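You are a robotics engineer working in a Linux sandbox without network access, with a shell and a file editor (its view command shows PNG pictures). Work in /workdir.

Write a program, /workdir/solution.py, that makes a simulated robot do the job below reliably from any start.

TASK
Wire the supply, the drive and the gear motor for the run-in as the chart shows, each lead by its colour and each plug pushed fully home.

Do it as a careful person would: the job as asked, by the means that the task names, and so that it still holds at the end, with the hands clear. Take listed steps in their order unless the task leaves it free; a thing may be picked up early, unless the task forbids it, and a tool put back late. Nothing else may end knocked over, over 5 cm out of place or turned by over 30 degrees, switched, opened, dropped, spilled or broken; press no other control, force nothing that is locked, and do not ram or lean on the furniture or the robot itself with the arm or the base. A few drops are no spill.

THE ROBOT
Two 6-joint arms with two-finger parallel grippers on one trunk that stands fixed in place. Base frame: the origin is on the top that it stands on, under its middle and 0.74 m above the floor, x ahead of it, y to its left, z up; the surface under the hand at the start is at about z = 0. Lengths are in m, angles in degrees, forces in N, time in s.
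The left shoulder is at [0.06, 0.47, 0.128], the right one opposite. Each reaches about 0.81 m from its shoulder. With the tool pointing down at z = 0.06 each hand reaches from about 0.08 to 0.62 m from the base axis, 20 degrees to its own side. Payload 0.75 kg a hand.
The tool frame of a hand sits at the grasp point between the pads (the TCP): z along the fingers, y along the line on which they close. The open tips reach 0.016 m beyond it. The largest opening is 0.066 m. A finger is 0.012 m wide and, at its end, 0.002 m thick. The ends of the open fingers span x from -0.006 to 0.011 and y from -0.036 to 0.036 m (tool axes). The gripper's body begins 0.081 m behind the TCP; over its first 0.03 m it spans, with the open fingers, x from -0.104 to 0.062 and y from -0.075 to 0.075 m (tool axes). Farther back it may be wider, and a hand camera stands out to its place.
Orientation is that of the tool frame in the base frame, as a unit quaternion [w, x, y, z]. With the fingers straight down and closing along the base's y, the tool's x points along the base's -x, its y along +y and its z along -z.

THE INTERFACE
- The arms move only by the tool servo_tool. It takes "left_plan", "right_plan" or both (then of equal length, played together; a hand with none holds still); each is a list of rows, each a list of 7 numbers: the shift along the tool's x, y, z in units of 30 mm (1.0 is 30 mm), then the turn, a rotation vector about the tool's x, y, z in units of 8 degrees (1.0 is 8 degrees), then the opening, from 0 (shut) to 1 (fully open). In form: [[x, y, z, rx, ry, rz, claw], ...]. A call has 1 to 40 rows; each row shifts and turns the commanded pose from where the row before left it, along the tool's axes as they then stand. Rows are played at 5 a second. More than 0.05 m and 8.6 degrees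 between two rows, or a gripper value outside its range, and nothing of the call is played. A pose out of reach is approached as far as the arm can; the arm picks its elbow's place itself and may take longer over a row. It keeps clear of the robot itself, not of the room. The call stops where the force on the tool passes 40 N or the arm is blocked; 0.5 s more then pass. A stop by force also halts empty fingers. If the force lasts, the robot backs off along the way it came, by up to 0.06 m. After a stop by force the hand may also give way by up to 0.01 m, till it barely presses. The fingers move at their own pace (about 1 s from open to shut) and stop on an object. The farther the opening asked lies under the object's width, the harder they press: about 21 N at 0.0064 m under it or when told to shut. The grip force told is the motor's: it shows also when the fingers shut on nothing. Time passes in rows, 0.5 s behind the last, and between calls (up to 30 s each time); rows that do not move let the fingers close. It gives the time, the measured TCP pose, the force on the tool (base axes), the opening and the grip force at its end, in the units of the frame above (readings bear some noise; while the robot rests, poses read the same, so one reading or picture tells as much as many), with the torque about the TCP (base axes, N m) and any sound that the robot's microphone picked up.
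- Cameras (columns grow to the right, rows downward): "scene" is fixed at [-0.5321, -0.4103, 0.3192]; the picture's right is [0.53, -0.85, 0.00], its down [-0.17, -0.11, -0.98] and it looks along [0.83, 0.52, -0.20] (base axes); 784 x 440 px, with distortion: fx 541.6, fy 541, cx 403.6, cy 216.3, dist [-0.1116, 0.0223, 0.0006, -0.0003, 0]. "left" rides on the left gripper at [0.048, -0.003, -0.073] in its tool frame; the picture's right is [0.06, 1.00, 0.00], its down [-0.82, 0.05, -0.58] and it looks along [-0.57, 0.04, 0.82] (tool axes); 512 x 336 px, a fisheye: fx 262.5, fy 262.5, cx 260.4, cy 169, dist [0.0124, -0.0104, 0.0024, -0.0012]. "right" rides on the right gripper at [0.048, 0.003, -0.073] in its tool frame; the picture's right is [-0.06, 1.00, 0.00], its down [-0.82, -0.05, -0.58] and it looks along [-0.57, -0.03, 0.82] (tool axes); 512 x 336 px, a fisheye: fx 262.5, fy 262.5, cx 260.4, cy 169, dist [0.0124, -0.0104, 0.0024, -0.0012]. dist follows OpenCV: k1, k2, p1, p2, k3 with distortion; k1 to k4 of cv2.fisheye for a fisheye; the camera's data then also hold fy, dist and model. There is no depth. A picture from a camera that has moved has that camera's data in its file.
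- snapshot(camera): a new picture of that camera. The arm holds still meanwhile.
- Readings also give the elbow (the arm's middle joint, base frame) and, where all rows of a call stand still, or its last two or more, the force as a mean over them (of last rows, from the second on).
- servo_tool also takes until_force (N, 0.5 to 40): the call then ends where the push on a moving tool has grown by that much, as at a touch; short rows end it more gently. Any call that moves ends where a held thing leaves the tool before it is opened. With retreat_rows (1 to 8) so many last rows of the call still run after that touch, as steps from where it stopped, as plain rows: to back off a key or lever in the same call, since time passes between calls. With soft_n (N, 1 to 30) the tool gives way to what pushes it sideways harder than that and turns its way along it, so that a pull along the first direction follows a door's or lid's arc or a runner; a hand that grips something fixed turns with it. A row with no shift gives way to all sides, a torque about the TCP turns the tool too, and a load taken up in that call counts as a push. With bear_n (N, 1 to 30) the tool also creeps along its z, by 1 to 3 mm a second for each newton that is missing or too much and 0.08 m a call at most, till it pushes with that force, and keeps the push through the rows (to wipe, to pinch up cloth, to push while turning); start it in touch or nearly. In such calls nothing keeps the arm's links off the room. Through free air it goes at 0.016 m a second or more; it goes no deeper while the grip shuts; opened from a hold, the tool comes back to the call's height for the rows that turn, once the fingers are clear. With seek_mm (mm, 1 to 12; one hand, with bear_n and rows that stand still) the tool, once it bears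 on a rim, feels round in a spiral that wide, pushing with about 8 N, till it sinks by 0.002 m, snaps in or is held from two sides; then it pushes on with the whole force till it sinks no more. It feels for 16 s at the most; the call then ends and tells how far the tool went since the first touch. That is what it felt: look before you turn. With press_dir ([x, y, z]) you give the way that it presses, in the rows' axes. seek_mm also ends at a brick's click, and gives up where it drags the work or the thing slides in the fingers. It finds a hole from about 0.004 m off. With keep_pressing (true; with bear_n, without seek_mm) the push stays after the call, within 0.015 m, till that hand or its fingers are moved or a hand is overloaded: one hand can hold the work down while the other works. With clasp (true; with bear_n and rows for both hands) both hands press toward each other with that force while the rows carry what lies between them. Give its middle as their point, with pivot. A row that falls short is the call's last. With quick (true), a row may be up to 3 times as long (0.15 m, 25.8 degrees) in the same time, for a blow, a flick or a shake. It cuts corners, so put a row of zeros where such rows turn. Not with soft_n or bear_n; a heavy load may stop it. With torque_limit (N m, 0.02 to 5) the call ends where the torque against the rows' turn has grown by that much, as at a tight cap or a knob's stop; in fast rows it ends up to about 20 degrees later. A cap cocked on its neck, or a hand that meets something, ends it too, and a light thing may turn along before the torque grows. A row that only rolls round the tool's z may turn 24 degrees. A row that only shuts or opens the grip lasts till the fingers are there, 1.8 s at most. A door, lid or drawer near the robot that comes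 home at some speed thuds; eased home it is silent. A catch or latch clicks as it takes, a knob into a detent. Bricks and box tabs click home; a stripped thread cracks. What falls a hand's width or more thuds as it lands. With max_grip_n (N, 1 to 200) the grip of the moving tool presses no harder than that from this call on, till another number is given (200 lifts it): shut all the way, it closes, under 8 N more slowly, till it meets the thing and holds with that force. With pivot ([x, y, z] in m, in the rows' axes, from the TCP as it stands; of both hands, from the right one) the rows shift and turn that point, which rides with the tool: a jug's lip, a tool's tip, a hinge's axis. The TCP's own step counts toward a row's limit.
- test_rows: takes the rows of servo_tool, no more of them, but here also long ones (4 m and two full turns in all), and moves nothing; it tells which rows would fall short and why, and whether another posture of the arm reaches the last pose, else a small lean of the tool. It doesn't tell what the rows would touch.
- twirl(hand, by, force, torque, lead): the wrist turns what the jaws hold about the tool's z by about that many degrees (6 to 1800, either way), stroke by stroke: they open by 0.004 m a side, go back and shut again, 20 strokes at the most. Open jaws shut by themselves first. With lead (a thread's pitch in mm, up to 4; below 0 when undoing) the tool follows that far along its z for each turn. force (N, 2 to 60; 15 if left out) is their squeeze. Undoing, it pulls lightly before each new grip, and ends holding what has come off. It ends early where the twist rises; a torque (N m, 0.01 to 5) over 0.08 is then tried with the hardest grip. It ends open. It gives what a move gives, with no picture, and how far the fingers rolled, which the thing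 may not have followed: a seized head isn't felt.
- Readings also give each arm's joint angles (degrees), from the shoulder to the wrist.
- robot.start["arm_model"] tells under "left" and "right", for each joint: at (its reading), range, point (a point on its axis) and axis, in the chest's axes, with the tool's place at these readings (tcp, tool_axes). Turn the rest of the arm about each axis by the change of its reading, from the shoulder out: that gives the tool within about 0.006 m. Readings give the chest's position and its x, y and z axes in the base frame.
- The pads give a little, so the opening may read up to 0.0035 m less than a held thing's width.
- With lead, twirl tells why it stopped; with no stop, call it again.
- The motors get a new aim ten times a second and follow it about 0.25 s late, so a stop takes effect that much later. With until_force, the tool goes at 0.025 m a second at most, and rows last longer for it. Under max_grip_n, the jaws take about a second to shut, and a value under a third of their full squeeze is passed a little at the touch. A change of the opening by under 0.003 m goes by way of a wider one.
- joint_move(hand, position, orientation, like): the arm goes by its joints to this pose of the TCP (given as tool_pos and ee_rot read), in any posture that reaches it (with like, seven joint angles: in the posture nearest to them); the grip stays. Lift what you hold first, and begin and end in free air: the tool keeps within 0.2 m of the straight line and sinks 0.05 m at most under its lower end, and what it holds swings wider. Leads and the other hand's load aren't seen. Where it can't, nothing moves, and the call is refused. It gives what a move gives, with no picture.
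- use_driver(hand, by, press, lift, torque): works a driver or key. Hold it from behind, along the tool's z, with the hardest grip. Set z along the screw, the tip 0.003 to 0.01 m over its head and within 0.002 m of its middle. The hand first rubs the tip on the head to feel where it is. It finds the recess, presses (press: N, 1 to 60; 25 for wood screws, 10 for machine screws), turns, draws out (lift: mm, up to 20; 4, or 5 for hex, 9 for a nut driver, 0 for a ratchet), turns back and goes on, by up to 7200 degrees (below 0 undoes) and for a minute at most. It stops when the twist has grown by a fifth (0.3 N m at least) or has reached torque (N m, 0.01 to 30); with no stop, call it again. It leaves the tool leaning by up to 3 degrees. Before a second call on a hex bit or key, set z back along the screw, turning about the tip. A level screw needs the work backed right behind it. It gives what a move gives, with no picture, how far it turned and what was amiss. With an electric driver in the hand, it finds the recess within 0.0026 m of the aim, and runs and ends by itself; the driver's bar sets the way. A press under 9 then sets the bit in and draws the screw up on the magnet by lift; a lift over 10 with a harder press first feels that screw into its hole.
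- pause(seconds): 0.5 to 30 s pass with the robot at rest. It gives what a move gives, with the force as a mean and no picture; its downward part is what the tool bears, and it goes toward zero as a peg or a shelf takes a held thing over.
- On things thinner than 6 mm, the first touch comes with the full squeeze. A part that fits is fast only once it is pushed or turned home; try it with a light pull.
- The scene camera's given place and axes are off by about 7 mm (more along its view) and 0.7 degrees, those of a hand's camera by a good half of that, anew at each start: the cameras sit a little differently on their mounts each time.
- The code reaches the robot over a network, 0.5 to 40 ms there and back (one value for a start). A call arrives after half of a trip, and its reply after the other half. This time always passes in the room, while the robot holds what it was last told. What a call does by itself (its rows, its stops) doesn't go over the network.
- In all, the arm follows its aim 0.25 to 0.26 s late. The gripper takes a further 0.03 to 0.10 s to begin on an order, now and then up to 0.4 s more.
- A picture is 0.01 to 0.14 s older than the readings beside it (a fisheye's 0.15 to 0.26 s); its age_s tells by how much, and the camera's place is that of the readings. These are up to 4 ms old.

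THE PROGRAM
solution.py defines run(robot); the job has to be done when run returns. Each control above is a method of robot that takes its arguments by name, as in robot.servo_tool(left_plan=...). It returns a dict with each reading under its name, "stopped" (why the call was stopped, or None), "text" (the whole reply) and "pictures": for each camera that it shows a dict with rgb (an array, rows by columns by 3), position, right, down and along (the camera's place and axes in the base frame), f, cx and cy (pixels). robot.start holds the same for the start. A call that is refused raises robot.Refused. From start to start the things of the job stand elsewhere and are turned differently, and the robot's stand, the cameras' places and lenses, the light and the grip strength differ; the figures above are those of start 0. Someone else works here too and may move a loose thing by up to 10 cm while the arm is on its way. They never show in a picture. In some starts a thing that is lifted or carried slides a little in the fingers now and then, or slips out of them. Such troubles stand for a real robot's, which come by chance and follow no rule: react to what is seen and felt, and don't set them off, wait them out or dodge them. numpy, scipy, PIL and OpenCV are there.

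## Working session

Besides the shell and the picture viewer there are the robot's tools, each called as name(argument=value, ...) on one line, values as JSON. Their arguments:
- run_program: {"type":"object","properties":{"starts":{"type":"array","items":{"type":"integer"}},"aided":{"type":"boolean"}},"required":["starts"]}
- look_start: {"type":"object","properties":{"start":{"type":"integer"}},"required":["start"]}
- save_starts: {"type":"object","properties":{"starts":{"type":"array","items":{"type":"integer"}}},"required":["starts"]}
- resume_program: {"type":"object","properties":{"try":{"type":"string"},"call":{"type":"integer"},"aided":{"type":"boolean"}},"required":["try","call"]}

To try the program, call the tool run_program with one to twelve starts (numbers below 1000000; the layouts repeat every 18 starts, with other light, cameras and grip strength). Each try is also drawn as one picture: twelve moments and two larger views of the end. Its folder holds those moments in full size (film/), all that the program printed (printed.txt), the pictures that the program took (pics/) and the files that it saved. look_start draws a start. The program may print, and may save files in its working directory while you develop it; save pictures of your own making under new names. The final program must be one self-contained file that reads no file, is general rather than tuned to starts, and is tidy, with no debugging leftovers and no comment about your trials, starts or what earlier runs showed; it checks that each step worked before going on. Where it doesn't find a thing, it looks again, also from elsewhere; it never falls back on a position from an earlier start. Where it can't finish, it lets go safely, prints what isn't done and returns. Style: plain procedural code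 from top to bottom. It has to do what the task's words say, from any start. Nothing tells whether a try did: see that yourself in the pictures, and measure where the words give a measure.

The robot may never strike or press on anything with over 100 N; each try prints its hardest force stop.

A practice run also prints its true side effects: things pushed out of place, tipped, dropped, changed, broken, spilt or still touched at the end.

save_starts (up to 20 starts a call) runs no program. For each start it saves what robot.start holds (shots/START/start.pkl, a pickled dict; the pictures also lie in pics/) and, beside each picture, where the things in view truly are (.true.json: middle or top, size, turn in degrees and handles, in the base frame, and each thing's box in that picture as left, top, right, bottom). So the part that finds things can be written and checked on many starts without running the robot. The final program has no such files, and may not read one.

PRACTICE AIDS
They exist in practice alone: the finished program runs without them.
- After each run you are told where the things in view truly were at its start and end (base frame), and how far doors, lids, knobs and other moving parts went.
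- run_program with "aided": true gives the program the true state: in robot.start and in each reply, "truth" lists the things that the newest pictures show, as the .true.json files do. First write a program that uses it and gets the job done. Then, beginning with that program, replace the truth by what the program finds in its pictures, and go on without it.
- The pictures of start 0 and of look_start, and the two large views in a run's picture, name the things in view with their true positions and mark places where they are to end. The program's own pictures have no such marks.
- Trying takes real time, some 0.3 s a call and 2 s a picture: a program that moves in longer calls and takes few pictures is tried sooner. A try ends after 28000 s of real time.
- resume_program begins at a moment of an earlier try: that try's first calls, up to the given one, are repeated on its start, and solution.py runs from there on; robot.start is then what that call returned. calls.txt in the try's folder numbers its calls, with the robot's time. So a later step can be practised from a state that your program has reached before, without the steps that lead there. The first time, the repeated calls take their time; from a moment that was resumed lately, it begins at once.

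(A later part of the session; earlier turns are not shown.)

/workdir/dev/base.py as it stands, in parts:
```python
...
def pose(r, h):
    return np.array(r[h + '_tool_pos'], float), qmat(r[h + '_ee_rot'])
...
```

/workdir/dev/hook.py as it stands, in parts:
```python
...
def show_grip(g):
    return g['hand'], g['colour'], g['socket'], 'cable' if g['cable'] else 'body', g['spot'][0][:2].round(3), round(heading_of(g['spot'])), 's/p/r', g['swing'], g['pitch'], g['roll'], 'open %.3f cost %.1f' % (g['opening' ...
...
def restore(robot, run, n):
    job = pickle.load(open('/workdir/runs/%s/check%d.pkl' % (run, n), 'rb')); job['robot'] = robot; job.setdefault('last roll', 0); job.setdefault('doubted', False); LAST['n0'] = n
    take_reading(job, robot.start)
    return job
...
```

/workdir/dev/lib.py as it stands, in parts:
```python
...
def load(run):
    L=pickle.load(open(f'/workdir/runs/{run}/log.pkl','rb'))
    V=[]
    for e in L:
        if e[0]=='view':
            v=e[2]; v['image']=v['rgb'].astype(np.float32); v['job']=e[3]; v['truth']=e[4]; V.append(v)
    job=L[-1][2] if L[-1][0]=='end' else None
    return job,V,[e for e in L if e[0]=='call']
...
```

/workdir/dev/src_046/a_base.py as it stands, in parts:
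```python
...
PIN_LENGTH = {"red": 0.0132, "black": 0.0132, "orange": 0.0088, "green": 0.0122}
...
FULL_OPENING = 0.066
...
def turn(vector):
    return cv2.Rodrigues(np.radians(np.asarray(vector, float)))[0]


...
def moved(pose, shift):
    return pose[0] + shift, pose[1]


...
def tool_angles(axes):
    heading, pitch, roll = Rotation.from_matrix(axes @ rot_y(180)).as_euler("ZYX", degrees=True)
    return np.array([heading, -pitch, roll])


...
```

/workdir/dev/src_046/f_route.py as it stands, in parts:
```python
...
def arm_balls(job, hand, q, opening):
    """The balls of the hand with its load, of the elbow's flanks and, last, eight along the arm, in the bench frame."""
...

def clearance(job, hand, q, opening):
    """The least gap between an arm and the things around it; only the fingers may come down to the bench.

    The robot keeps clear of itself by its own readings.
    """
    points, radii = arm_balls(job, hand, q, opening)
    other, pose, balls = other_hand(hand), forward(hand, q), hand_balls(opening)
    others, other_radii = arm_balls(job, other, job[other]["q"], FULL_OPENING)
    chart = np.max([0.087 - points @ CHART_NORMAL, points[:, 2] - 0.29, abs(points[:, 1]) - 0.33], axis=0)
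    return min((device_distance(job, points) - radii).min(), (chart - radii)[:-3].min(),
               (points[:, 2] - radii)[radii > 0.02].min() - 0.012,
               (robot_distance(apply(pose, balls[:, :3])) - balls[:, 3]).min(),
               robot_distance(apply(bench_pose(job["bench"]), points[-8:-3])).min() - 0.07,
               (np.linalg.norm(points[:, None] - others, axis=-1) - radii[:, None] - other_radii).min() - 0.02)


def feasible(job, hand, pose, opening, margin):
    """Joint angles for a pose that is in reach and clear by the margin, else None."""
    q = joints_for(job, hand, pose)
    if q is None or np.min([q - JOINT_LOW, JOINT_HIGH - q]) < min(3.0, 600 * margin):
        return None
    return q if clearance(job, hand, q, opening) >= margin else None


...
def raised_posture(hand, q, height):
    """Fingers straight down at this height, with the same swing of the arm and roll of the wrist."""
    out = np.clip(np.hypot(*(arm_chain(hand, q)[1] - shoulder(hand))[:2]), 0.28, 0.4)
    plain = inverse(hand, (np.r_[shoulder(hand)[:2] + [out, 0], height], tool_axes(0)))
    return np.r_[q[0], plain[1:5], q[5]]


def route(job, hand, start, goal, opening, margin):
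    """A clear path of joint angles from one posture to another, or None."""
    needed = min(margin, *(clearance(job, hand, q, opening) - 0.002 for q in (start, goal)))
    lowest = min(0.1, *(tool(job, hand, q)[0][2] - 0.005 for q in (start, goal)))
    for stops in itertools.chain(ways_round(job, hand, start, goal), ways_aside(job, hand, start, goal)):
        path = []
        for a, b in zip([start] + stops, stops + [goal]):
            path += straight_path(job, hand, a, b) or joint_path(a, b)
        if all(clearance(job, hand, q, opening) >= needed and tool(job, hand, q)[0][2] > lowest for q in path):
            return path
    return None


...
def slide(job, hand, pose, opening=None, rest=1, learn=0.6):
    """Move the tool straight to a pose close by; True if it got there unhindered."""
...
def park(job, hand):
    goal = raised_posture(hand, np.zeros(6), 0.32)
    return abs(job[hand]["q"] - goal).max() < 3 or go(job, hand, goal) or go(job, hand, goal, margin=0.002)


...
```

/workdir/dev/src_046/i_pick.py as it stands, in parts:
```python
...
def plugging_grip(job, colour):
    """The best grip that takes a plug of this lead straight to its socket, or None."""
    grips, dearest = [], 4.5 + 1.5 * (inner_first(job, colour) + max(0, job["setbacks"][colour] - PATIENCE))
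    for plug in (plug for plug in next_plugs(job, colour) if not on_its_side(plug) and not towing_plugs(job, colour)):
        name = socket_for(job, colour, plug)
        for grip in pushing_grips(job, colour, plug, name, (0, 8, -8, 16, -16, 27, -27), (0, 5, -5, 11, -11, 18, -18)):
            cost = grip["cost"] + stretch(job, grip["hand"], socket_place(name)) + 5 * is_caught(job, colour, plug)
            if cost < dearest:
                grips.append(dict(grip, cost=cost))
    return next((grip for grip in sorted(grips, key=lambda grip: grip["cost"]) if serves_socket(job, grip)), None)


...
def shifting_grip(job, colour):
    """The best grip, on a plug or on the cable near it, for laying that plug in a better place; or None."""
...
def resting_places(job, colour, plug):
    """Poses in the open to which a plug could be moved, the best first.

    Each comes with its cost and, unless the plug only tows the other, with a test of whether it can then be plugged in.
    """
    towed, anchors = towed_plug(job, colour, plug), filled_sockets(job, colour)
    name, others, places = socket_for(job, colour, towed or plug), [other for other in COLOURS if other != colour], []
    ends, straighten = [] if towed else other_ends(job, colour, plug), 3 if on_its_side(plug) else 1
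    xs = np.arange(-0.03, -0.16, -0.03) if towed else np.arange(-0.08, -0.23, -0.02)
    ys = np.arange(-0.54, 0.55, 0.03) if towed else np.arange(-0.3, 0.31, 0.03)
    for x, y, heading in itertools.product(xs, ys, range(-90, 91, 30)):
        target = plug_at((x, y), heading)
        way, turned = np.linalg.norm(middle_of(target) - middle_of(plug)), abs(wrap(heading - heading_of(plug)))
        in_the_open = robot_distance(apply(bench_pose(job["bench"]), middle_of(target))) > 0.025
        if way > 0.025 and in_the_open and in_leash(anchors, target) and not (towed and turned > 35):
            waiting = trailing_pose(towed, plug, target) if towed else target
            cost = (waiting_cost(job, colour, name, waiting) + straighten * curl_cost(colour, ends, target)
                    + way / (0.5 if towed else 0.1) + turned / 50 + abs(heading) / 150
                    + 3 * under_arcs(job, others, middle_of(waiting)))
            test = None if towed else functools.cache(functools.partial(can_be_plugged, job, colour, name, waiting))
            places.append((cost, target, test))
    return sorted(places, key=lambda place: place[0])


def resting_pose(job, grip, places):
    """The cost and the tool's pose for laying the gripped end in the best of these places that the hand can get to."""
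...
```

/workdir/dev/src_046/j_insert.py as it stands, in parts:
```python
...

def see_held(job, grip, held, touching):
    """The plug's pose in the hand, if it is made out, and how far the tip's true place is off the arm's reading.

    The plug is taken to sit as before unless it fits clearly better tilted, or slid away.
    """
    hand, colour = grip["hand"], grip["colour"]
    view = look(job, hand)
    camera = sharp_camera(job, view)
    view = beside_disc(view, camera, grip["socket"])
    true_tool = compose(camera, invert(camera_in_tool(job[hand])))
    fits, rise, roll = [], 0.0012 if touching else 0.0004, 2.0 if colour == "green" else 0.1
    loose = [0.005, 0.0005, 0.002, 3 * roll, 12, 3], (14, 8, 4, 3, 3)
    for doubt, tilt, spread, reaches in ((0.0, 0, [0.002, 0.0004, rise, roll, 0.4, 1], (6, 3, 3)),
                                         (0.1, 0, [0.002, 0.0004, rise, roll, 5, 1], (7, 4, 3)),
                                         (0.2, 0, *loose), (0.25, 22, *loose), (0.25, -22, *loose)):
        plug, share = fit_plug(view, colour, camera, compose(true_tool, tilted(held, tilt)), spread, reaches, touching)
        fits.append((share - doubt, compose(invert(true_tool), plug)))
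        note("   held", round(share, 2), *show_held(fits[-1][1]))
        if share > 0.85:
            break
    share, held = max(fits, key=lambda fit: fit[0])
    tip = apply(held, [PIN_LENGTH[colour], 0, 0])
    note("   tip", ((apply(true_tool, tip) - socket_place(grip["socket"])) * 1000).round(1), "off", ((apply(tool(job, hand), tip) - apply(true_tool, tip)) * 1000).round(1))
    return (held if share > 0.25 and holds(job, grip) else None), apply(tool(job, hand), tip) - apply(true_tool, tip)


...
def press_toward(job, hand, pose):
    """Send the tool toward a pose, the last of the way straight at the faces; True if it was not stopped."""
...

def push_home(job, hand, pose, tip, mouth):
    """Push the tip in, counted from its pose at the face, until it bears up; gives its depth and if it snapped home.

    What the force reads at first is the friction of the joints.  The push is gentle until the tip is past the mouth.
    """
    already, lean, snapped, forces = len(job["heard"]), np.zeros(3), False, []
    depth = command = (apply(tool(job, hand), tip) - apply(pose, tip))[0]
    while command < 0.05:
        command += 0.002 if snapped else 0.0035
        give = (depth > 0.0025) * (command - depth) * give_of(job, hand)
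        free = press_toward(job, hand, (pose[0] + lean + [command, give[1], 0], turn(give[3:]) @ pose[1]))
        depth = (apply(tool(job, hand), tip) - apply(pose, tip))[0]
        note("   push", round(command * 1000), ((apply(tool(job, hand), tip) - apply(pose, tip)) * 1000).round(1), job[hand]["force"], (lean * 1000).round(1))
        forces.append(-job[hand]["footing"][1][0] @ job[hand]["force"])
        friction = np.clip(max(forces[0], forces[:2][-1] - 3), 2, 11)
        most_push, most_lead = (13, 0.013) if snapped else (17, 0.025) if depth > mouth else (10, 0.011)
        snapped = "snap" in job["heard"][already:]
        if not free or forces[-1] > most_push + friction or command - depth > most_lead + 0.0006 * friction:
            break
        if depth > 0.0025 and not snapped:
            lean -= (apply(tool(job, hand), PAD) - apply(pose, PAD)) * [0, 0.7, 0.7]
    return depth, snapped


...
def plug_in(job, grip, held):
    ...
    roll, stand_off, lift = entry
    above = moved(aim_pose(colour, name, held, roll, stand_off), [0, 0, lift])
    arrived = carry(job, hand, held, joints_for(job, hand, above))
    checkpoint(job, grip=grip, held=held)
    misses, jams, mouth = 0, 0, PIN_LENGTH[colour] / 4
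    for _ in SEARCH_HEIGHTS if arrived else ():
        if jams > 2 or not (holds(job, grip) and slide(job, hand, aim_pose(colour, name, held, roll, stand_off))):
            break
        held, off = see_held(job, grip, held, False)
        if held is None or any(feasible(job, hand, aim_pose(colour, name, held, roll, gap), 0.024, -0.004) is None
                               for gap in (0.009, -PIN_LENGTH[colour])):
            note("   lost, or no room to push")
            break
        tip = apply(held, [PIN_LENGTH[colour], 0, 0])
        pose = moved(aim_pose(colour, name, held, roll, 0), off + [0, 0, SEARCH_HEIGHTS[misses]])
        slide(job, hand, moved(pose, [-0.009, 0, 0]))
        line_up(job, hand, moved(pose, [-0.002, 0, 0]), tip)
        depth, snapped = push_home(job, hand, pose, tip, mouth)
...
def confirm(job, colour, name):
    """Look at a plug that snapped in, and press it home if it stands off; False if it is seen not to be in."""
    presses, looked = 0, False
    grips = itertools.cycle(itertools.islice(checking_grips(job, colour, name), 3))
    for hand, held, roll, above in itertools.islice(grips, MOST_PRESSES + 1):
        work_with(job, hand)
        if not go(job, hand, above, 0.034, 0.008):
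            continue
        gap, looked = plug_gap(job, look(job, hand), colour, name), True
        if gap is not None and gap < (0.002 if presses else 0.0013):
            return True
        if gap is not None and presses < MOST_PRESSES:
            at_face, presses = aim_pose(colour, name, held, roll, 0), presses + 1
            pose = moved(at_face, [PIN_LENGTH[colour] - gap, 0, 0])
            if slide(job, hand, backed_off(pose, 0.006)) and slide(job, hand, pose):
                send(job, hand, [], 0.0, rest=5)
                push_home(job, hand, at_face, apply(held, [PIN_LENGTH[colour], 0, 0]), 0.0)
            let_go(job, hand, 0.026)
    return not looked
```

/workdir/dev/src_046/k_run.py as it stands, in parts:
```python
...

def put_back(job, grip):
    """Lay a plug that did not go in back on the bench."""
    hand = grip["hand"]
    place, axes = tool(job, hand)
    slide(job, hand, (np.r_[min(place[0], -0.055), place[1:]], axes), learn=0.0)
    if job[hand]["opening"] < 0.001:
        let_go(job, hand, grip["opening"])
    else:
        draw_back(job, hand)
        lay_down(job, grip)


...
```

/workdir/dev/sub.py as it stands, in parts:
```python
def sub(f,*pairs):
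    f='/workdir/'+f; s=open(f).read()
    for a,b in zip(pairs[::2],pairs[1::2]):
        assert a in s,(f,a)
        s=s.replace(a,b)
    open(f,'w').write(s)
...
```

View /workdir/v/h.png

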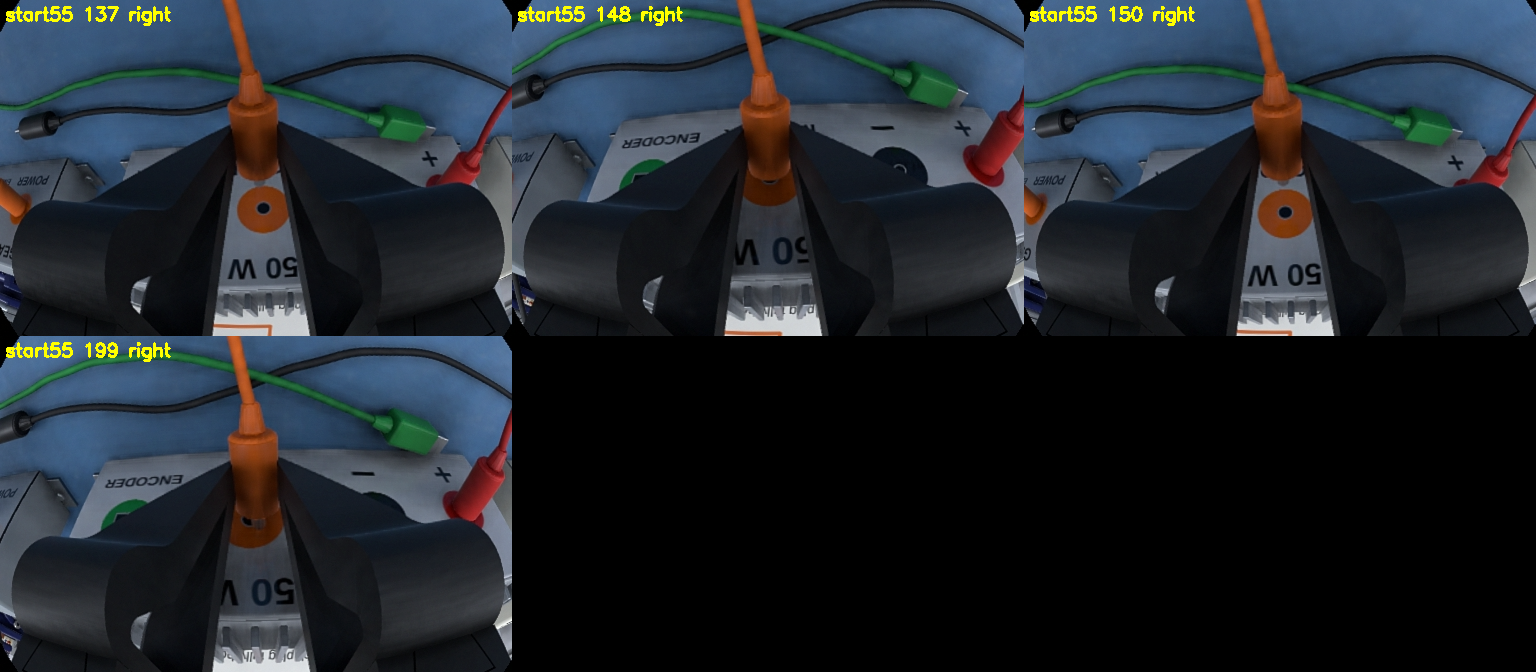

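```bash
cd /workdir; python3 - <<'E'
import sys; sys.path.insert(0,'dev')
from sub import *
sub('src/f_route.py',
'''def clearance(job, hand, q, opening):
    """The least gap between an arm and the things around it; only the fingers may come down to the bench.
''','''def clearance(job, hand, q, opening, other_parked=False):
    """The least gap between an arm and the things around it; only the fingers may come down to the bench.
''',
'''    others, other_radii = arm_balls(job, other, job[other]["q"], FULL_OPENING)
''','''    others, other_radii = arm_balls(job, other, parked(other) if other_parked else job[other]["q"], FULL_OPENING)
''',
'''    """Joint angles for a pose that is in reach and clear by the margin, else None."""
''','''    """Joint angles for a pose that is in reach and, once this hand is at work, clear by the margin; else None."""
''',
'''    return q if clearance(job, hand, q, opening) >= margin else None
''','''    return q if clearance(job, hand, q, opening, hand != job["working"]) >= margin else None
''',
'''def route(job, hand, start, goal, opening, margin):
''','''@functools.cache
def parked(hand):
    return raised_posture(hand, np.zeros(6), 0.32)


def route(job, hand, start, goal, opening, margin):
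''',
'''    goal = raised_posture(hand, np.zeros(6), 0.32)
    return abs(''','''    goal = parked(hand)
    return abs(''')
sub('src/j_insert.py',
'''def see_held(job, grip, held, touching):''','''def see_held(job, grip, held, touching, trust=1.0):''',
'''    The plug is taken to sit as before unless it fits clearly better tilted, or slid away.
''','''    The plug is trusted to sit as before unless it fits clearly better tilted, or slid away.
''',
'''        fits.append((share - doubt, compose''','''        fits.append((share - trust * doubt, compose''',
'''def push_home(job, hand, pose, tip, mouth):''','''def push_home(job, hand, pose, tip, mouth, braced):''',
'''    What the force reads at first is the friction of the joints.  The push is gentle until the tip is past the mouth.
''','''    What the force reads at first is the friction of the joints.  The push is gentle until the tip is past the mouth.
    A braced push also makes up for the turn by which the soft arm gives way.
''',
'''    while command < 0.05:''','''    while command < 0.06:''',
'''        free = press_toward(job, hand, (pose[0] + lean + [command, give[1], 0], turn(give[3:]) @ pose[1]))
''','''        place, axes = moved(pose, lean + [command, give[1], 0])
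        if braced:
            free = press_toward(job, hand, (place, turn(give[3:]) @ axes))
        else:
            free = slide(job, hand, (place, axes), learn=0.0)
''',
'''(17, 0.025)''','''(17, 0.033)''',
'''        held, off = see_held(job, grip, held, False)
''','''        held, off = see_held(job, grip, held, False, 0.3 if misses + jams else 1.0)
''',
'''push_home(job, hand, pose, tip, mouth)
        if''','''push_home(job, hand, pose, tip, mouth, (abs(grip["pitch"]) < 10) != (jams == 1))
        if''',
'''[PIN_LENGTH[colour], 0, 0]), 0.0)''','''[PIN_LENGTH[colour], 0, 0]), 0.0, presses % 2 == 1)''')
sub('src/i_pick.py',
'''            if cost < dearest:
''','''            cost += 1.5 * job["balked"].count((grip["hand"], name))
            if cost < dearest:
''',
'''np.arange(-0.08, -0.23, -0.02)''','''np.arange(-0.08, -0.19 if anchors else -0.23, -0.02)''')
sub('src/k_run.py','''    else:
        put_back(job, grip)
    forget''','''    else:
        job["balked"].append((hand, name))
        put_back(job, grip)
    forget''')
E
sed -n 10,36p src/g_start.py; grep -n "arange(-0.08" dev/src_044/i_pick.py dev/src_045/i_pick.py | cut -c1-220
```

```text
CALIBRATION_POSES = ((-0.1, 0.17, 0.19, 0, 0), (-0.1, 0.03, 0.15, 0, 8), (-0.09, 0.12, 0.1, -50, 5),
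                     (-0.06, 0.04, 0.075, 0, 15), (-0.1, 0.12, 0.1, 50, 5), (-0.075, 0.24, 0.08, 0, 22),
                     (-0.14, 0.25, 0.2, 0, -15), (-0.12, 0.08, 0.2, 0, -20))


def new_job(robot):
    job = {
        "robot": robot,
        "bench": None,                          # x, y and turn of the bench frame in the base frame
        "chart": dict(WIRING),                  # the two sockets of each lead
        "views": [],                            # the views on which the arms are calibrated
        "working": None,                        # the hand that is not parked
        "heard": "",                            # sounds since the plugs were last checked
        "map": {},                              # for each lead, how much each cell of the bench shows it
        "lying": {},                            # for each lead, the poses of its loose plugs and how well they fit
        "expected": {},                         # for each lead, where to look for it first
        "plugged": [],                          # the sockets that hold their plug
        "setbacks": dict.fromkeys(COLOURS, 0),  # for each lead, the steps taken since one of its plugs went in
        "failed": [],                           # the poses at which a grip was already tried
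        "last roll": 0,                         # which way the square plug was last rolled
        "doubted": False,                       # whether two looks disagreed on how the square plug lies
    }
    for colour in COLOURS:
        forget(job, colour)
    for hand in HANDS:
        job[hand] = {
            "errors": np.zeros(18),
dev/src_044/i_pick.py:205:    grid = (np.arange(-0.03, -0.16, -0.03), np.arange(-0.54, 0.55, 0.03)) if towed else (np.arange(-0.08, -0.17, -0.02), np.arange(-0.3, 0.31, 0.03))
dev/src_045/i_pick.py:206:    grid = (np.arange(-0.03, -0.16, -0.03), np.arange(-0.54, 0.55, 0.03)) if towed else (np.arange(-0.08, -0.23, -0.02), np.arange(-0.3, 0.31, 0.03))
```

```bash
cd /workdir; python3 - <<'E'
import sys; sys.path.insert(0,'dev')
from sub import *
sub('src/g_start.py','''        "last roll": 0, ''','''        "balked": [],                           # the hand and the socket of each plug that would not go in
        "last roll": 0, ''')
E
sed -i "s/job.setdefault('doubted', False);/job.setdefault('doubted', False); job.setdefault('balked', []);/" dev/hook.py
cat > /tmp/d2.py <<'E'
import sys,re; sys.path.insert(0,'/workdir/dev')
from lib import *
import lib
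from multiprocessing import Pool
lib.note=lambda *a:None
def one(a):
    run,n,colour,old=a
    job=pickle.load(open('runs/%s/check%d.pkl'%(run,n),'rb')); job['balked']=[]
    g=plugging_grip(job,colour) or shifting_grip(job,colour)
    s=''
    if g and not g['socket']: s=resting_pose(job,g,resting_places(job,colour,g['plug']))[1]; s=(s[0],tool_angles(s[1]))
    return run,n,old,g and show_grip(g),s
with Pool(6) as P:
    for r in P.map(one,[('046_start54',267,'orange',''),('046_start54',340,'orange',''),('046_start54',251,'orange',''),('046_start50',112,'green',''),('046_start50',94,'green','')]): print(*r)
E
time python3 /tmp/d2.py; bash dev/build.sh; rm -rf dev/src_047; cp -r src dev/src_047
```

```text
046_start54 267  ('right', 'orange', 'motor POWER', 'body', array([-0.107, -0.032]), -96, 's/p/r', 0, 19, -11, 'open 0.031 cost 0.5') 
046_start54 340  ('right', 'orange', 'motor POWER', 'body', array([-0.11 ,  0.004]), -46, 's/p/r', 0, 19, 0, 'open 0.031 cost 0.3') 
046_start54 251  ('right', 'orange', None, 'cable', array([-0.032, -0.038]), 30, 's/p/r', 0, 15, -10, 'open 0.020 cost 6.0') (array([-0.111,  0.093,  0.017]), array([ 80.418,  14.767, -10.345]))
046_start50 112  ('right', 'green', None, 'cable', array([-0.122, -0.038]), 70, 's/p/r', 0, 0, 0, 'open 0.020 cost 3.6') (array([-0.138, -0.062,  0.016]), array([51.351,  0.   ,  0.   ]))
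046_start50 94  ('right', 'green', None, 'cable', array([-0.098, -0.052]), 80, 's/p/r', 0, 0, 0, 'open 0.020 cost 4.3') (array([-0.128, -0.055,  0.016]), array([77.101,  0.   ,  0.   ]))
2396 solution.py
real	0m3.465s
user	0m5.582s
sys	0m0.156s
```

run_program(starts=[60,61,62,63,64,65,66,67,68,69,70,71])

```text
start 60: the program ran to its end; ended at 587 s after 340 calls; force stops 0; side effects: none; picture: runs/047_start60/film.png
truly, at the start (base frame, m): red lead middle [0.116, 0.04, 0.003]; red plug middle [0.137, 0.219, 0.008], turned -8.0 degrees; red plug middle [0.095, -0.139, 0.008], turned 173.0 degrees; black lead middle [0.179, 0.036, 0.003]; black plug middle [0.173, 0.216, 0.008], turned 2.0 degrees; black plug middle [0.185, -0.144, 0.008], turned -178.0 degrees; orange lead middle [0.151, -0.041, 0.003]; orange plug middle [0.141, 0.135, 0.008], turned -1.0 degrees; orange plug middle [0.169, -0.218, 0.008], turned -174.0 degrees; green lead middle [0.045, -0.032, 0.003]; green plug middle [0.066, 0.146, 0.008], turned -7.0 degrees; green plug middle [0.024, -0.211, 0.008], turned 173.0 degrees; wiring chart middle [0.498, 0.092, 0.142], turned -99.0 degrees
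truly, at the end (base frame, m): red lead middle [0.143, 0.178, 0.028]; red plug middle [0.222, 0.29, 0.048], turned -89.0 degrees; red plug middle [0.222, 0.072, 0.048], turned -89.0 degrees; black lead middle [0.142, 0.127, 0.03]; black plug middle [0.222, 0.19, 0.048], turned -90.0 degrees; black plug middle [0.222, 0.02, 0.048], turned -90.0 degrees; orange lead middle [0.137, -0.139, 0.031]; orange plug middle [0.22, -0.036, 0.048], turned -91.0 degrees; orange plug middle [0.22, -0.22, 0.048], turned -90.0 degrees; green lead middle [0.138, -0.175, 0.026]; green plug middle [0.221, -0.092, 0.048], turned -90.0 degrees; green plug middle [0.221, -0.278, 0.048], turned -90.0 degrees
cpu 31 s, robot time 587.2, calls 340

start 61: the program ran to its end; ended at 542 s after 315 calls; force stops 0; side effects: none; picture: runs/047_start61/film.png
truly, at the start (base frame, m): red lead middle [0.103, 0.012, 0.003]; red plug middle [0.111, 0.192, 0.008], turned -3.0 degrees; red plug middle [0.086, -0.166, 0.008], turned 172.0 degrees; black lead middle [0.182, 0.021, 0.003]; black plug middle [0.161, 0.199, 0.008], turned 7.0 degrees; black plug middle [0.204, -0.158, 0.008], turned -173.0 degrees; orange lead middle [0.13, -0.093, 0.004]; orange plug middle [0.135, 0.077, 0.008], turned -16.0 degrees; orange plug middle [0.099, -0.254, 0.008], turned 151.0 degrees; green lead middle [0.042, 0.005, 0.003]; green plug middle [0.052, 0.185, 0.008], turned -3.0 degrees; green plug middle [0.032, -0.174, 0.008], turned 177.0 degrees; wiring chart middle [0.522, -0.16, 0.142], turned -89.0 degrees
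truly, at the end (base frame, m): red lead middle [0.141, 0.13, 0.038]; red plug middle [0.222, 0.24, 0.048], turned -90.0 degrees; red plug middle [0.222, 0.022, 0.048], turned -92.0 degrees; black lead middle [0.132, 0.062, 0.031]; black plug middle [0.222, 0.14, 0.048], turned -90.0 degrees; black plug middle [0.222, -0.03, 0.048], turned -90.0 degrees; orange lead middle [0.134, -0.179, 0.03]; orange plug middle [0.22, -0.086, 0.048], turned 82.0 degrees; orange plug middle [0.22, -0.27, 0.048], turned -90.0 degrees; green lead middle [0.134, -0.228, 0.034]; green plug middle [0.221, -0.142, 0.048], turned -90.0 degrees; green plug middle [0.222, -0.328, 0.048], turned -90.0 degrees; wiring chart middle [0.522, -0.16, 0.142], turned -89.0 degrees
cpu 30 s, robot time 541.6, calls 315

start 62: the program ran to its end; ended at 543 s after 324 calls; force stops 0; side effects: none; picture: runs/047_start62/film.png
truly, at the start (base frame, m): red lead middle [0.086, -0.061, 0.003]; red plug middle [0.096, -0.241, 0.008], turned -177.0 degrees; black lead middle [0.198, 0.023, 0.003]; black plug middle [0.196, 0.203, 0.008], turned 1.0 degrees; black plug middle [0.2, -0.157, 0.008], turned -179.0 degrees; orange lead middle [0.146, -0.107, 0.003]; orange plug middle [0.134, 0.07, 0.008], turned 4.0 degrees; orange plug middle [0.158, -0.285, 0.008], turned -176.0 degrees; green lead middle [0.044, 0.036, 0.003]; green plug middle [0.061, 0.214, 0.008], turned -5.0 degrees; green plug middle [0.028, -0.143, 0.008], turned 175.0 degrees; wiring chart middle [0.513, 0.023, 0.142], turned -93.0 degrees
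truly, at the end (base frame, m): red lead middle [0.143, 0.128, 0.029]; red plug middle [0.222, 0.24, 0.048], turned -90.0 degrees; red plug middle [0.222, 0.022, 0.048], turned -90.0 degrees; black lead middle [0.142, 0.079, 0.032]; black plug middle [0.222, 0.14, 0.048], turned -90.0 degrees; black plug middle [0.222, -0.03, 0.048], turned -90.0 degrees; orange lead middle [0.136, -0.184, 0.028]; orange plug middle [0.22, -0.086, 0.048], turned -34.0 degrees; orange plug middle [0.22, -0.27, 0.048], turned -90.0 degrees; green lead middle [0.136, -0.227, 0.029]; green plug middle [0.221, -0.142, 0.048], turned -90.0 degrees; green plug middle [0.221, -0.328, 0.048], turned -90.0 degrees
cpu 29 s, robot time 543.0, calls 324

start 63: the program ran to its end; ended at 574 s after 317 calls; force stops 0; side effects: none; picture: runs/047_start63/film.png
truly, at the start (base frame, m): red lead middle [0.041, -0.063, 0.005]; red plug middle [0.108, 0.104, 0.008], turned -23.0 degrees; red plug middle [0.021, -0.24, 0.008], turned -173.0 degrees; black lead middle [0.139, -0.017, 0.004]; black plug middle [0.175, 0.159, 0.008], turned -11.0 degrees; black plug middle [0.092, -0.19, 0.008], turned 162.0 degrees; orange lead middle [0.131, -0.155, 0.004]; orange plug middle [0.212, -0.011, 0.008], turned -52.0 degrees; orange plug middle [0.1, -0.328, 0.008], turned 173.0 degrees; green lead middle [0.063, -0.063, 0.003]; green plug middle [0.065, -0.24, 0.008], turned 177.0 degrees; wiring chart middle [0.478, -0.042, 0.142], turned -91.0 degrees
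truly, at the end (base frame, m): red lead middle [0.144, 0.131, 0.029]; red plug middle [0.222, 0.24, 0.048], turned -89.0 degrees; red plug middle [0.222, 0.022, 0.048], turned -90.0 degrees; black lead middle [0.143, 0.081, 0.033]; black plug middle [0.222, 0.14, 0.048], turned -90.0 degrees; black plug middle [0.222, -0.03, 0.048], turned -90.0 degrees; orange lead middle [0.138, -0.163, 0.033]; orange plug middle [0.219, -0.086, 0.048], turned -90.0 degrees; orange plug middle [0.22, -0.27, 0.048], turned -91.0 degrees; green lead middle [0.136, -0.228, 0.029]; green plug middle [0.221, -0.142, 0.048], turned -90.0 degrees; green plug middle [0.221, -0.328, 0.048], turned -90.0 degrees
cpu 30 s, robot time 573.7, calls 317

start 64: the program ran to its end; ended at 565 s after 334 calls; force stops 0; side effects: none; picture: runs/047_start64/film.png
truly, at the start (base frame, m): red lead middle [0.121, 0.058, 0.003]; red plug middle [0.125, 0.238, 0.008], turned -1.0 degrees; red plug middle [0.117, -0.122, 0.008], turned 179.0 degrees; black lead middle [0.19, -0.01, 0.004]; black plug middle [0.165, 0.167, 0.008], turned 6.0 degrees; black plug middle [0.194, -0.187, 0.008], turned 173.0 degrees; orange lead middle [0.2, -0.145, 0.003]; orange plug middle [0.215, 0.029, 0.008], turned -13.0 degrees; orange plug middle [0.205, -0.321, 0.008], turned -179.0 degrees; green lead middle [0.064, 0.002, 0.003]; green plug middle [0.066, 0.181, 0.008], turned -1.0 degrees; green plug middle [0.062, -0.178, 0.008], turned 179.0 degrees; wiring chart middle [0.471, -0.059, 0.142], turned -99.0 degrees
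truly, at the end (base frame, m): red lead middle [0.142, 0.132, 0.029]; red plug middle [0.222, 0.24, 0.048], turned -90.0 degrees; red plug middle [0.222, 0.022, 0.048], turned -90.0 degrees; black lead middle [0.144, 0.078, 0.031]; black plug middle [0.222, 0.14, 0.048], turned -90.0 degrees; black plug middle [0.222, -0.03, 0.048], turned -90.0 degrees; orange lead middle [0.141, -0.168, 0.023]; orange plug middle [0.219, -0.086, 0.049], turned -90.0 degrees; orange plug middle [0.22, -0.27, 0.048], turned -90.0 degrees; green lead middle [0.135, -0.228, 0.032]; green plug middle [0.222, -0.142, 0.048], turned -90.0 degrees; green plug middle [0.222, -0.328, 0.048], turned -90.0 degrees
cpu 32 s, robot time 565.3, calls 334

start 65: the program ran to its end; ended at 1072 s after 486 calls; force stops 0; side effects: none; picture: runs/047_start65/film.png
truly, at the start (base frame, m): red lead middle [0.579, -0.059, 0.003]; red plug middle [0.546, -0.236, 0.008], turned 169.0 degrees; red plug middle [0.615, 0.117, 0.008], turned -11.0 degrees; black lead middle [0.456, 0.03, 0.003]; black plug middle [0.467, -0.149, 0.008], turned -177.0 degrees; black plug middle [0.446, 0.21, 0.008], turned 3.0 degrees; orange lead middle [0.526, 0.01, 0.003]; orange plug middle [0.506, -0.166, 0.008], turned 172.0 degrees; orange plug middle [0.551, 0.186, 0.008], turned -9.0 degrees; green lead middle [0.534, 0.117, 0.005]; green plug middle [0.593, -0.05, 0.008], turned -164.0 degrees; green plug middle [0.482, 0.286, 0.008], turned 15.0 degrees; wiring chart middle [0.165, -0.08, 0.142], turned 87.0 degrees
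truly, at the end (base frame, m): red lead middle [0.473, -0.163, 0.029]; red plug middle [0.428, -0.29, 0.048], turned -90.0 degrees; red plug middle [0.428, -0.072, 0.048], turned -90.0 degrees; black lead middle [0.516, -0.114, 0.028]; black plug middle [0.428, -0.19, 0.048], turned 90.0 degrees; black plug middle [0.428, -0.02, 0.048], turned 89.0 degrees; orange lead middle [0.5, 0.118, 0.032]; orange plug middle [0.431, 0.036, 0.047], turned 97.0 degrees; orange plug middle [0.431, 0.22, 0.048], turned 92.0 degrees; green lead middle [0.514, 0.176, 0.03]; green plug middle [0.429, 0.092, 0.048], turned 90.0 degrees; green plug middle [0.429, 0.278, 0.049], turned 90.0 degrees
cpu 73 s, robot time 1072.2, calls 486

start 66: the program ran to its end; ended at 616 s after 383 calls; force stops 0; side effects: none; picture: runs/047_start66/film.png
truly, at the start (base frame, m): red lead middle [0.139, 0.082, 0.003]; red plug middle [0.181, 0.257, 0.008], turned -14.0 degrees; red plug middle [0.097, -0.094, 0.008], turned 167.0 degrees; black lead middle [0.196, -0.06, 0.003]; black plug middle [0.208, 0.12, 0.008], turned -4.0 degrees; black plug middle [0.183, -0.239, 0.008], turned 176.0 degrees; orange lead middle [0.161, -0.078, 0.003]; orange plug middle [0.223, 0.081, 0.008], turned -36.0 degrees; orange plug middle [0.147, -0.254, 0.008], turned -180.0 degrees; green lead middle [0.071, -0.101, 0.003]; green plug middle [0.055, 0.078, 0.008], turned 5.0 degrees; green plug middle [0.087, -0.279, 0.008], turned -175.0 degrees; wiring chart middle [0.499, -0.151, 0.142], turned -78.0 degrees
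truly, at the end (base frame, m): red lead middle [0.139, 0.14, 0.039]; red plug middle [0.222, 0.24, 0.048], turned -89.0 degrees; red plug middle [0.222, 0.023, 0.048], turned -91.0 degrees; black lead middle [0.133, 0.052, 0.029]; black plug middle [0.222, 0.14, 0.048], turned -89.0 degrees; black plug middle [0.222, -0.03, 0.048], turned -89.0 degrees; orange lead middle [0.136, -0.175, 0.025]; orange plug middle [0.219, -0.086, 0.049], turned -87.0 degrees; orange plug middle [0.22, -0.27, 0.048], turned -90.0 degrees; green lead middle [0.132, -0.242, 0.039]; green plug middle [0.22, -0.144, 0.049], turned -85.0 degrees; green plug middle [0.221, -0.328, 0.049], turned -91.0 degrees; wiring chart middle [0.499, -0.151, 0.142], turned -78.0 degrees
cpu 36 s, robot time 615.6, calls 383

start 67: the program ran to its end; ended at 536 s after 309 calls; force stops 0; side effects: none; picture: runs/047_start67/film.png
truly, at the start (base frame, m): red lead middle [0.111, 0.007, 0.003]; red plug middle [0.103, 0.187, 0.008], turned 3.0 degrees; red plug middle [0.122, -0.173, 0.008], turned -177.0 degrees; black lead middle [0.194, -0.067, 0.003]; black plug middle [0.18, 0.113, 0.008], turned 4.0 degrees; black plug middle [0.207, -0.246, 0.008], turned -176.0 degrees; orange lead middle [0.132, -0.068, 0.003]; orange plug middle [0.125, 0.109, 0.008], turned 2.0 degrees; orange plug middle [0.138, -0.246, 0.008], turned -178.0 degrees; green lead middle [0.047, -0.008, 0.003]; green plug middle [0.026, 0.17, 0.008], turned 7.0 degrees; green plug middle [0.068, -0.186, 0.008], turned -173.0 degrees; wiring chart middle [0.512, -0.003, 0.142], turned -84.0 degrees
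truly, at the end (base frame, m): red lead middle [0.142, 0.131, 0.029]; red plug middle [0.222, 0.24, 0.048], turned -90.0 degrees; red plug middle [0.222, 0.022, 0.048], turned -90.0 degrees; black lead middle [0.143, 0.079, 0.033]; black plug middle [0.222, 0.14, 0.048], turned -90.0 degrees; black plug middle [0.222, -0.03, 0.048], turned -90.0 degrees; orange lead middle [0.133, -0.176, 0.033]; orange plug middle [0.22, -0.086, 0.048], turned 99.0 degrees; orange plug middle [0.22, -0.27, 0.048], turned -90.0 degrees; green lead middle [0.152, -0.24, 0.028]; green plug middle [0.222, -0.142, 0.048], turned -90.0 degrees; green plug middle [0.221, -0.328, 0.048], turned -90.0 degrees
cpu 30 s, robot time 536.0, calls 309

start 68: the program ran to its end; ended at 666 s after 376 calls; force stops 0; side effects: none; picture: runs/047_start68/film.png
truly, at the start (base frame, m): red lead middle [0.146, 0.179, 0.003]; red plug middle [0.13, 0.358, 0.008], turned 5.0 degrees; red plug middle [0.163, 0.0, 0.008], turned -175.0 degrees; black lead middle [0.186, 0.069, 0.003]; black plug middle [0.174, 0.249, 0.008], turned 4.0 degrees; black plug middle [0.197, -0.111, 0.008], turned -176.0 degrees; orange lead middle [0.133, -0.001, 0.003]; orange plug middle [0.13, 0.177, 0.008], turned 1.0 degrees; orange plug middle [0.136, -0.179, 0.008], turned -179.0 degrees; green lead middle [0.049, -0.031, 0.003]; green plug middle [0.035, 0.148, 0.008], turned 5.0 degrees; green plug middle [0.063, -0.21, 0.008], turned -175.0 degrees; wiring chart middle [0.535, -0.019, 0.142], turned -103.0 degrees
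truly, at the end (base frame, m): red lead middle [0.134, 0.162, 0.026]; red plug middle [0.222, 0.24, 0.048], turned -90.0 degrees; red plug middle [0.222, 0.072, 0.048], turned -90.0 degrees; black lead middle [0.132, 0.111, 0.029]; black plug middle [0.222, 0.19, 0.048], turned -90.0 degrees; black plug middle [0.222, 0.02, 0.048], turned -90.0 degrees; orange lead middle [0.139, -0.133, 0.041]; orange plug middle [0.22, -0.036, 0.048], turned -90.0 degrees; orange plug middle [0.22, -0.22, 0.048], turned 90.0 degrees; green lead middle [0.136, -0.178, 0.029]; green plug middle [0.221, -0.092, 0.048], turned -90.0 degrees; green plug middle [0.221, -0.278, 0.048], turned -90.0 degrees
cpu 42 s, robot time 666.5, calls 376

start 69: the program ran to its end; ended at 628 s after 358 calls; force stops 0; side effects: none; picture: runs/047_start69/film.png
truly, at the start (base frame, m): red lead middle [0.055, -0.012, 0.003]; red plug middle [0.06, 0.168, 0.008], turned -2.0 degrees; red plug middle [0.05, -0.192, 0.008], turned 178.0 degrees; black lead middle [0.193, -0.037, 0.003]; black plug middle [0.201, 0.143, 0.008], turned -3.0 degrees; black plug middle [0.185, -0.217, 0.008], turned 178.0 degrees; orange lead middle [0.125, 0.005, 0.003]; orange plug middle [0.129, 0.182, 0.008], turned -1.0 degrees; orange plug middle [0.122, -0.173, 0.008], turned 179.0 degrees; green lead middle [0.169, -0.173, 0.003]; green plug middle [0.2, 0.004, 0.008], turned -10.0 degrees; green plug middle [0.138, -0.35, 0.008], turned 170.0 degrees; wiring chart middle [0.481, 0.008, 0.142], turned -98.0 degrees
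truly, at the end (base frame, m): red lead middle [0.144, 0.129, 0.026]; red plug middle [0.222, 0.24, 0.048], turned -89.0 degrees; red plug middle [0.222, 0.022, 0.048], turned -90.0 degrees; black lead middle [0.142, 0.08, 0.029]; black plug middle [0.222, 0.14, 0.048], turned -91.0 degrees; black plug middle [0.222, -0.03, 0.048], turned -91.0 degrees; orange lead middle [0.133, -0.178, 0.031]; orange plug middle [0.219, -0.086, 0.049], turned -87.0 degrees; orange plug middle [0.22, -0.27, 0.048], turned -90.0 degrees; green lead middle [0.135, -0.227, 0.033]; green plug middle [0.221, -0.142, 0.048], turned -90.0 degrees; green plug middle [0.221, -0.328, 0.048], turned -90.0 degrees
cpu 34 s, robot time 627.6, calls 358

start 70: the program ran to its end; ended at 1028 s after 591 calls; force stops 0; side effects: none; picture: runs/047_start70/film.png
truly, at the start (base frame, m): red lead middle [0.171, 0.124, 0.003]; red plug middle [0.179, 0.304, 0.008], turned -2.0 degrees; red plug middle [0.163, -0.056, 0.008], turned 178.0 degrees; black lead middle [0.186, -0.078, 0.003]; black plug middle [0.198, 0.098, 0.008], turned -14.0 degrees; black plug middle [0.18, -0.255, 0.008], turned 174.0 degrees; orange lead middle [0.132, -0.067, 0.003]; orange plug middle [0.134, 0.111, 0.008], turned 0.0 degrees; orange plug middle [0.131, -0.244, 0.008], turned 179.0 degrees; green lead middle [0.17, -0.184, 0.004]; green plug middle [0.206, -0.009, 0.008], turned -12.0 degrees; green plug middle [0.14, -0.36, 0.008], turned 170.0 degrees; wiring chart middle [0.467, -0.047, 0.142], turned -92.0 degrees
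truly, at the end (base frame, m): red lead middle [0.141, 0.131, 0.031]; red plug middle [0.222, 0.24, 0.048], turned -90.0 degrees; red plug middle [0.222, 0.022, 0.048], turned -90.0 degrees; black lead middle [0.143, 0.074, 0.034]; black plug middle [0.222, 0.14, 0.048], turned -90.0 degrees; black plug middle [0.222, -0.03, 0.048], turned -89.0 degrees; orange lead middle [0.134, -0.176, 0.029]; orange plug middle [0.22, -0.086, 0.048], turned -91.0 degrees; orange plug middle [0.22, -0.27, 0.048], turned -90.0 degrees; green lead middle [0.077, -0.275, 0.026]; green plug middle [-0.006, -0.131, 0.008], turned 99.0 degrees; green plug middle [0.221, -0.328, 0.048], turned 89.0 degrees
Not done: the green lead is not plugged into ENCODER.
cpu 58 s, robot time 1027.7, calls 591

start 71: the program ran to its end; ended at 583 s after 349 calls; force stops 0; side effects: none; picture: runs/047_start71/film.png
truly, at the start (base frame, m): red lead middle [0.051, 0.037, 0.003]; red plug middle [0.114, 0.206, 0.008], turned -20.0 degrees; red plug middle [-0.01, -0.132, 0.008], turned 160.0 degrees; black lead middle [0.202, 0.019, 0.003]; black plug middle [0.199, 0.196, 0.008], turned -3.0 degrees; black plug middle [0.164, -0.144, 0.008], turned 146.0 degrees; orange lead middle [0.198, -0.106, 0.004]; orange plug middle [0.221, 0.071, 0.008], turned -7.0 degrees; orange plug middle [0.18, -0.283, 0.008], turned 177.0 degrees; green lead middle [0.054, -0.114, 0.003]; green plug middle [0.067, 0.065, 0.008], turned -3.0 degrees; green plug middle [0.041, -0.293, 0.008], turned 177.0 degrees; wiring chart middle [0.529, -0.001, 0.142], turned -74.0 degrees
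truly, at the end (base frame, m): red lead middle [0.141, 0.186, 0.034]; red plug middle [0.222, 0.29, 0.048], turned -90.0 degrees; red plug middle [0.222, 0.072, 0.048], turned -90.0 degrees; black lead middle [0.14, 0.119, 0.022]; black plug middle [0.222, 0.19, 0.048], turned -90.0 degrees; black plug middle [0.222, 0.02, 0.048], turned -89.0 degrees; orange lead middle [0.137, -0.123, 0.025]; orange plug middle [0.22, -0.036, 0.049], turned -88.0 degrees; orange plug middle [0.22, -0.22, 0.048], turned -90.0 degrees; green lead middle [0.136, -0.177, 0.029]; green plug middle [0.221, -0.092, 0.048], turned -90.0 degrees; green plug middle [0.221, -0.278, 0.048], turned -90.0 degrees
cpu 36 s, robot time 582.8, calls 349
```

```bash
cd /workdir; python3 /tmp/att.py 047; grep -h "chart" runs/04[2-7]*/notes.txt | grep -v "24 V"; grep -l "chart 12 V" runs/*/notes.txt; grep -n "home? ENCODER" runs/047_start66/notes.txt; cat src/b_bench.py | sed -n 50,92p; ls runs/047_start68/pics | head -3
```

```text
047_start60 r mENCODER[+0] S(0.2,-0.1) | r ENCODER[+0] S(0.3,-0.2) | l 24 V[-1] S(0.2,-0.5) | l +[-1] S(-0.2,-0.7) | r mPOWER[+0] S(0.7,-0.7) | r MOTOR[+0] S(0.4,-0.4) | l 0 V[-0] S(0.2,0.1) | l -[-1] mS(0.5,-0.1)
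047_start61 l 0 V[+0] S(0.1,0.1) | r -[+1] S(-0.1,-0.4) | l 24 V[-0] S(0.2,-0.4) | l +[+1] S(-0.0,-0.5) | r mPOWER[+0] S(0.4,-0.4) | r mENCODER[+0] S(0.2,-0.8) | r ENCODER[-0] S(-0.2,-0.5) | r MOTOR[-0] S(-0.2,-0.7)
047_start62 r mENCODER[+0] S(-0.0,-1.1) | r ENCODER[+2] S(-0.4,-0.8) | l 24 V[-1] S(0.3,-0.2) | r +[-1] S(0.1,0.3) | l 0 V[+0] S(0.3,0.0) | r -[-0] S(-0.3,0.1) | r mPOWER[-0] S(0.2,-0.4) | r MOTOR[-0] S(0.1,0.0)
047_start63 l 24 V[-0] S(-0.0,-0.4) | l +[+1] S(0.1,-0.4) | r mENCODER[-0] S(0.7,-2.0) | r ENCODER[+0] S(0.2,-0.5) | r mPOWER[-1] S(0.2,-0.8) | r MOTOR[+1] S(0.1,-0.4) | l 0 V[-0] S(0.5,-0.6) | r -[+0] S(-0.0,-0.4)
047_start64 l 24 V[+0] S(-0.0,-0.6) | l +[+1] S(-0.2,-0.7) | l 0 V[-0] S(-0.2,0.1) | r -[-1] S(-0.3,-1.7) | r mENCODER[-0] S(-0.1,-0.6) | r ENCODER[-1] S(0.4,-0.2) | r mPOWER[-0] S(0.0,0.5) | r MOTOR[+0] S(0.2,-0.1)
047_start65 l MOTOR[-0] S(-0.8,1.2) | l mPOWER[+0] S(-0.5,-1.6) | r -[-1] S(0.4,0.9) | r 0 V[+0] S(-0.4,0.9) | r +[-1] S(1.8,2.8) | r 24 V[-0] S(-0.3,0.5) | l ENCODER[-1] S(-0.2,-0.6) | l mENCODER[+2] S(-0.2,-0.5)
047_start66 r mENCODER[-0] S(-0.1,0.2) | r ENCODER[-0] S(0.1,0.1) | l 24 V[-0] S(0.1,-0.4) | l +[+1] S(-0.0,-0.7) | l 0 V[+2] jjj | l 0 V[-1] S(0.2,0.1) | r -[+1] S(0.1,0.1) | r mPOWER[-0] S(-0.2,-0.5) | r MOTOR[+0] S(-0.1,0.5)
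047_start67 r mENCODER[-0] S(0.5,-0.6) | r ENCODER[+2] S(-0.1,-0.7) | l 24 V[-0] S(0.2,-0.3) | l +[+2] S(-0.3,-1.2) | l 0 V[-1] S(-0.0,-0.7) | r -[+0] S(0.0,-0.2) | r mPOWER[-1] S(-0.1,-0.1) | r MOTOR[+2] S(0.4,-1.1)
047_start68 r mENCODER[-0] S(0.3,-0.9) | r ENCODER[+1] S(-0.4,-1.2) | l 0 V[-1] S(0.1,-0.3) | l -[+2] S(0.1,-0.2) | l 12 V[+0] S(-0.2,0.1) | l +[+0] S(-0.2,-0.1) | r mPOWER[-1] S(0.1,-0.2) | r MOTOR[+1] S(0.1,-0.6)
047_start69 l 24 V[-0] S(-0.1,-0.4) | l +[-1] S(-0.5,-0.1) | r mPOWER[-0] S(-0.3,-0.1) | r MOTOR[+1] S(0.3,0.6) | r mENCODER[+0] S(0.5,-0.7) | r ENCODER[-1] S(0.2,-0.7) | l 0 V[+0] S(-0.2,-0.5) | r -[+1] mmS(0.1,-1.0)
047_start70 l 24 V[-1] S(0.2,-0.8) | r +[+2] S(0.3,-0.5) | l 0 V[+0] S(0.3,0.2) | r -[-1] S(0.0,-0.2) | r mPOWER[-1] S(-0.6,-0.2) | r MOTOR[+0] S(0.2,0.7) | r mENCODER[+0] S(0.2,-0.3)
047_start71 l 24 V[-1] S(-0.1,-0.5) | l +[-1] S(-0.2,-0.6) | l 0 V[+0] S(0.2,-0.2) | l -[+2] S(0.2,-0.6) | r mENCODER[-0] S(-0.2,-0.5) | r ENCODER[+2] S(-0.3,-0.4) | r mPOWER[-1] S(0.4,-0.3) | r MOTOR[-2] S(0.4,-0.5)
[0] bench [ 0.2183 -0.0665  0.8549] chart None
[0] bench [ 0.2395 -0.0611 -0.0103] chart None
[0] bench [ 0.2286 -0.0685 -0.0329] chart None
[0] bench [ 0.236  -0.0631 -0.8988] chart None
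[0] bench [  0.4043   0.0077 179.6131] chart None
[0] bench [  0.4043   0.0077 179.6131] chart None
[0] bench [ 0.2283 -0.0688 -0.025 ] chart None
[0] bench [ 0.2367 -0.0055  0.3624] chart None
[0] bench [ 0.2354 -0.0486 -0.242 ] chart None
[0] bench [ 0.2454 -0.0557  0.5085] chart None
[0] bench [ 0.23   -0.0382  0.6154] chart None
[0] bench [ 0.2372 -0.0595  0.1384] chart None
[0] bench [ 0.2269 -0.0051  0.33  ] chart 12 V
[0] bench [ 0.2369 -0.0704 -0.5971] chart None
[0] bench [ 0.2329 -0.0492  0.2107] chart None
[0] bench [ 0.2264 -0.0114  0.4083] chart None
runs/047_start68/notes.txt
43:[99]    home? ENCODER 0.95 1.0 [1.  0.1 0.1] [ 0.  -0.3  0. ]
247:[370]    home? ENCODER 0.93 1.0 [-0.4 -0.7  0.1] [ 1.  -0.1  3.9]
            miss = np.linalg.norm(pixel - expected[k]) / picture["f"] * np.linalg.norm(a - camera[0])
            if miss < matches.get(k, (0.009,))[0]:
                matches[k] = (miss, pixel)
        score = sum(1 - 0.5 * miss / 0.009 for miss, _ in matches.values())
        place = np.r_[(a - places[i, 1] * along)[:2], np.degrees(np.arctan2(-along[0], along[1]))]
        if score > best[0] and apply(invert(bench_pose(place)), camera[0])[0] < -0.03:
            best = (score, place, matches)
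    if best[1] is None:
        return None
    _, place, matches = best

    def residual(x):
        view = camera[0] + x[3:6], turn(x[6:]) @ camera[1]
        expected = project(picture, apply(compose(invert(view), bench_pose(x)), places[list(matches)]))
        return (expected - [pixel for _, pixel in matches.values()]).ravel()

    start, askew = np.r_[place, np.zeros(6)], 3.0 if picture["model"] == "fisheye" else 0.7
    return least_squares(residual, start, start, np.r_[0.1, 0.1, 10, [0.005] * 3, [askew] * 3])[:3]


def supply_socket(bench, picture):
    """The supply's socket from which the chart's red line starts, or None if the picture does not show it.

    Two red dots stand side by side there, 24 V on the left, and one of them has no line.
    """
    camera, image = compose(invert(bench_pose(bench)), given_camera(picture)), np.asarray(picture["rgb"], np.uint8)
    sight = rays(picture, np.moveaxis(np.indices(image.shape[:2])[::-1], 0, -1)) @ camera[1].T
    ahead = (CHART_DEPTH - camera[0] @ CHART_NORMAL) / np.maximum(sight @ CHART_NORMAL, 1e-3)
    places = camera[0] + sight * ahead[..., None]
    paper = cv2.medianBlur(image, 15) + 1.0
    red, green, blue = np.moveaxis(image / paper, -1, 0)
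    ink = (red - green > 0.14) & (green - blue < 0.3 * (red - green)) & (face_likeness(paper) > 0.5)
    on_chart = (abs(places[..., 1]) < 0.4) & (abs(places[..., 2] - 0.17) < 0.11)
    labels, count = ndimage.label(ink & on_chart, np.ones((3, 3)))
    marks = [places[labels == k] for k in range(1, count + 1)]
    dots = [mark.mean(axis=0) for mark in marks if 0.01 < np.linalg.norm(np.ptp(mark, axis=0)) < 0.03]
    lines = [mark for mark in marks if np.linalg.norm(np.ptp(mark, axis=0)) > 0.07]
    for dot, line in itertools.product(dots, lines):
        end = line[(np.linalg.norm(line - dot, axis=1) < 0.045) & (abs(line[:, 2] - dot[2]) < 0.008)]
        at_top = dot[2] > max(line[:, 2].min() + 0.04, line[:, 2].max() - 0.025)
        if len(end) and at_top and 0.016 < abs(end[:, 1].mean() - dot[1]) < 0.04:
            return "24 V" if end[:, 1].mean() > dot[1] else "12 V"
    return None
000_left.json
000_left.png
000_right.json
```

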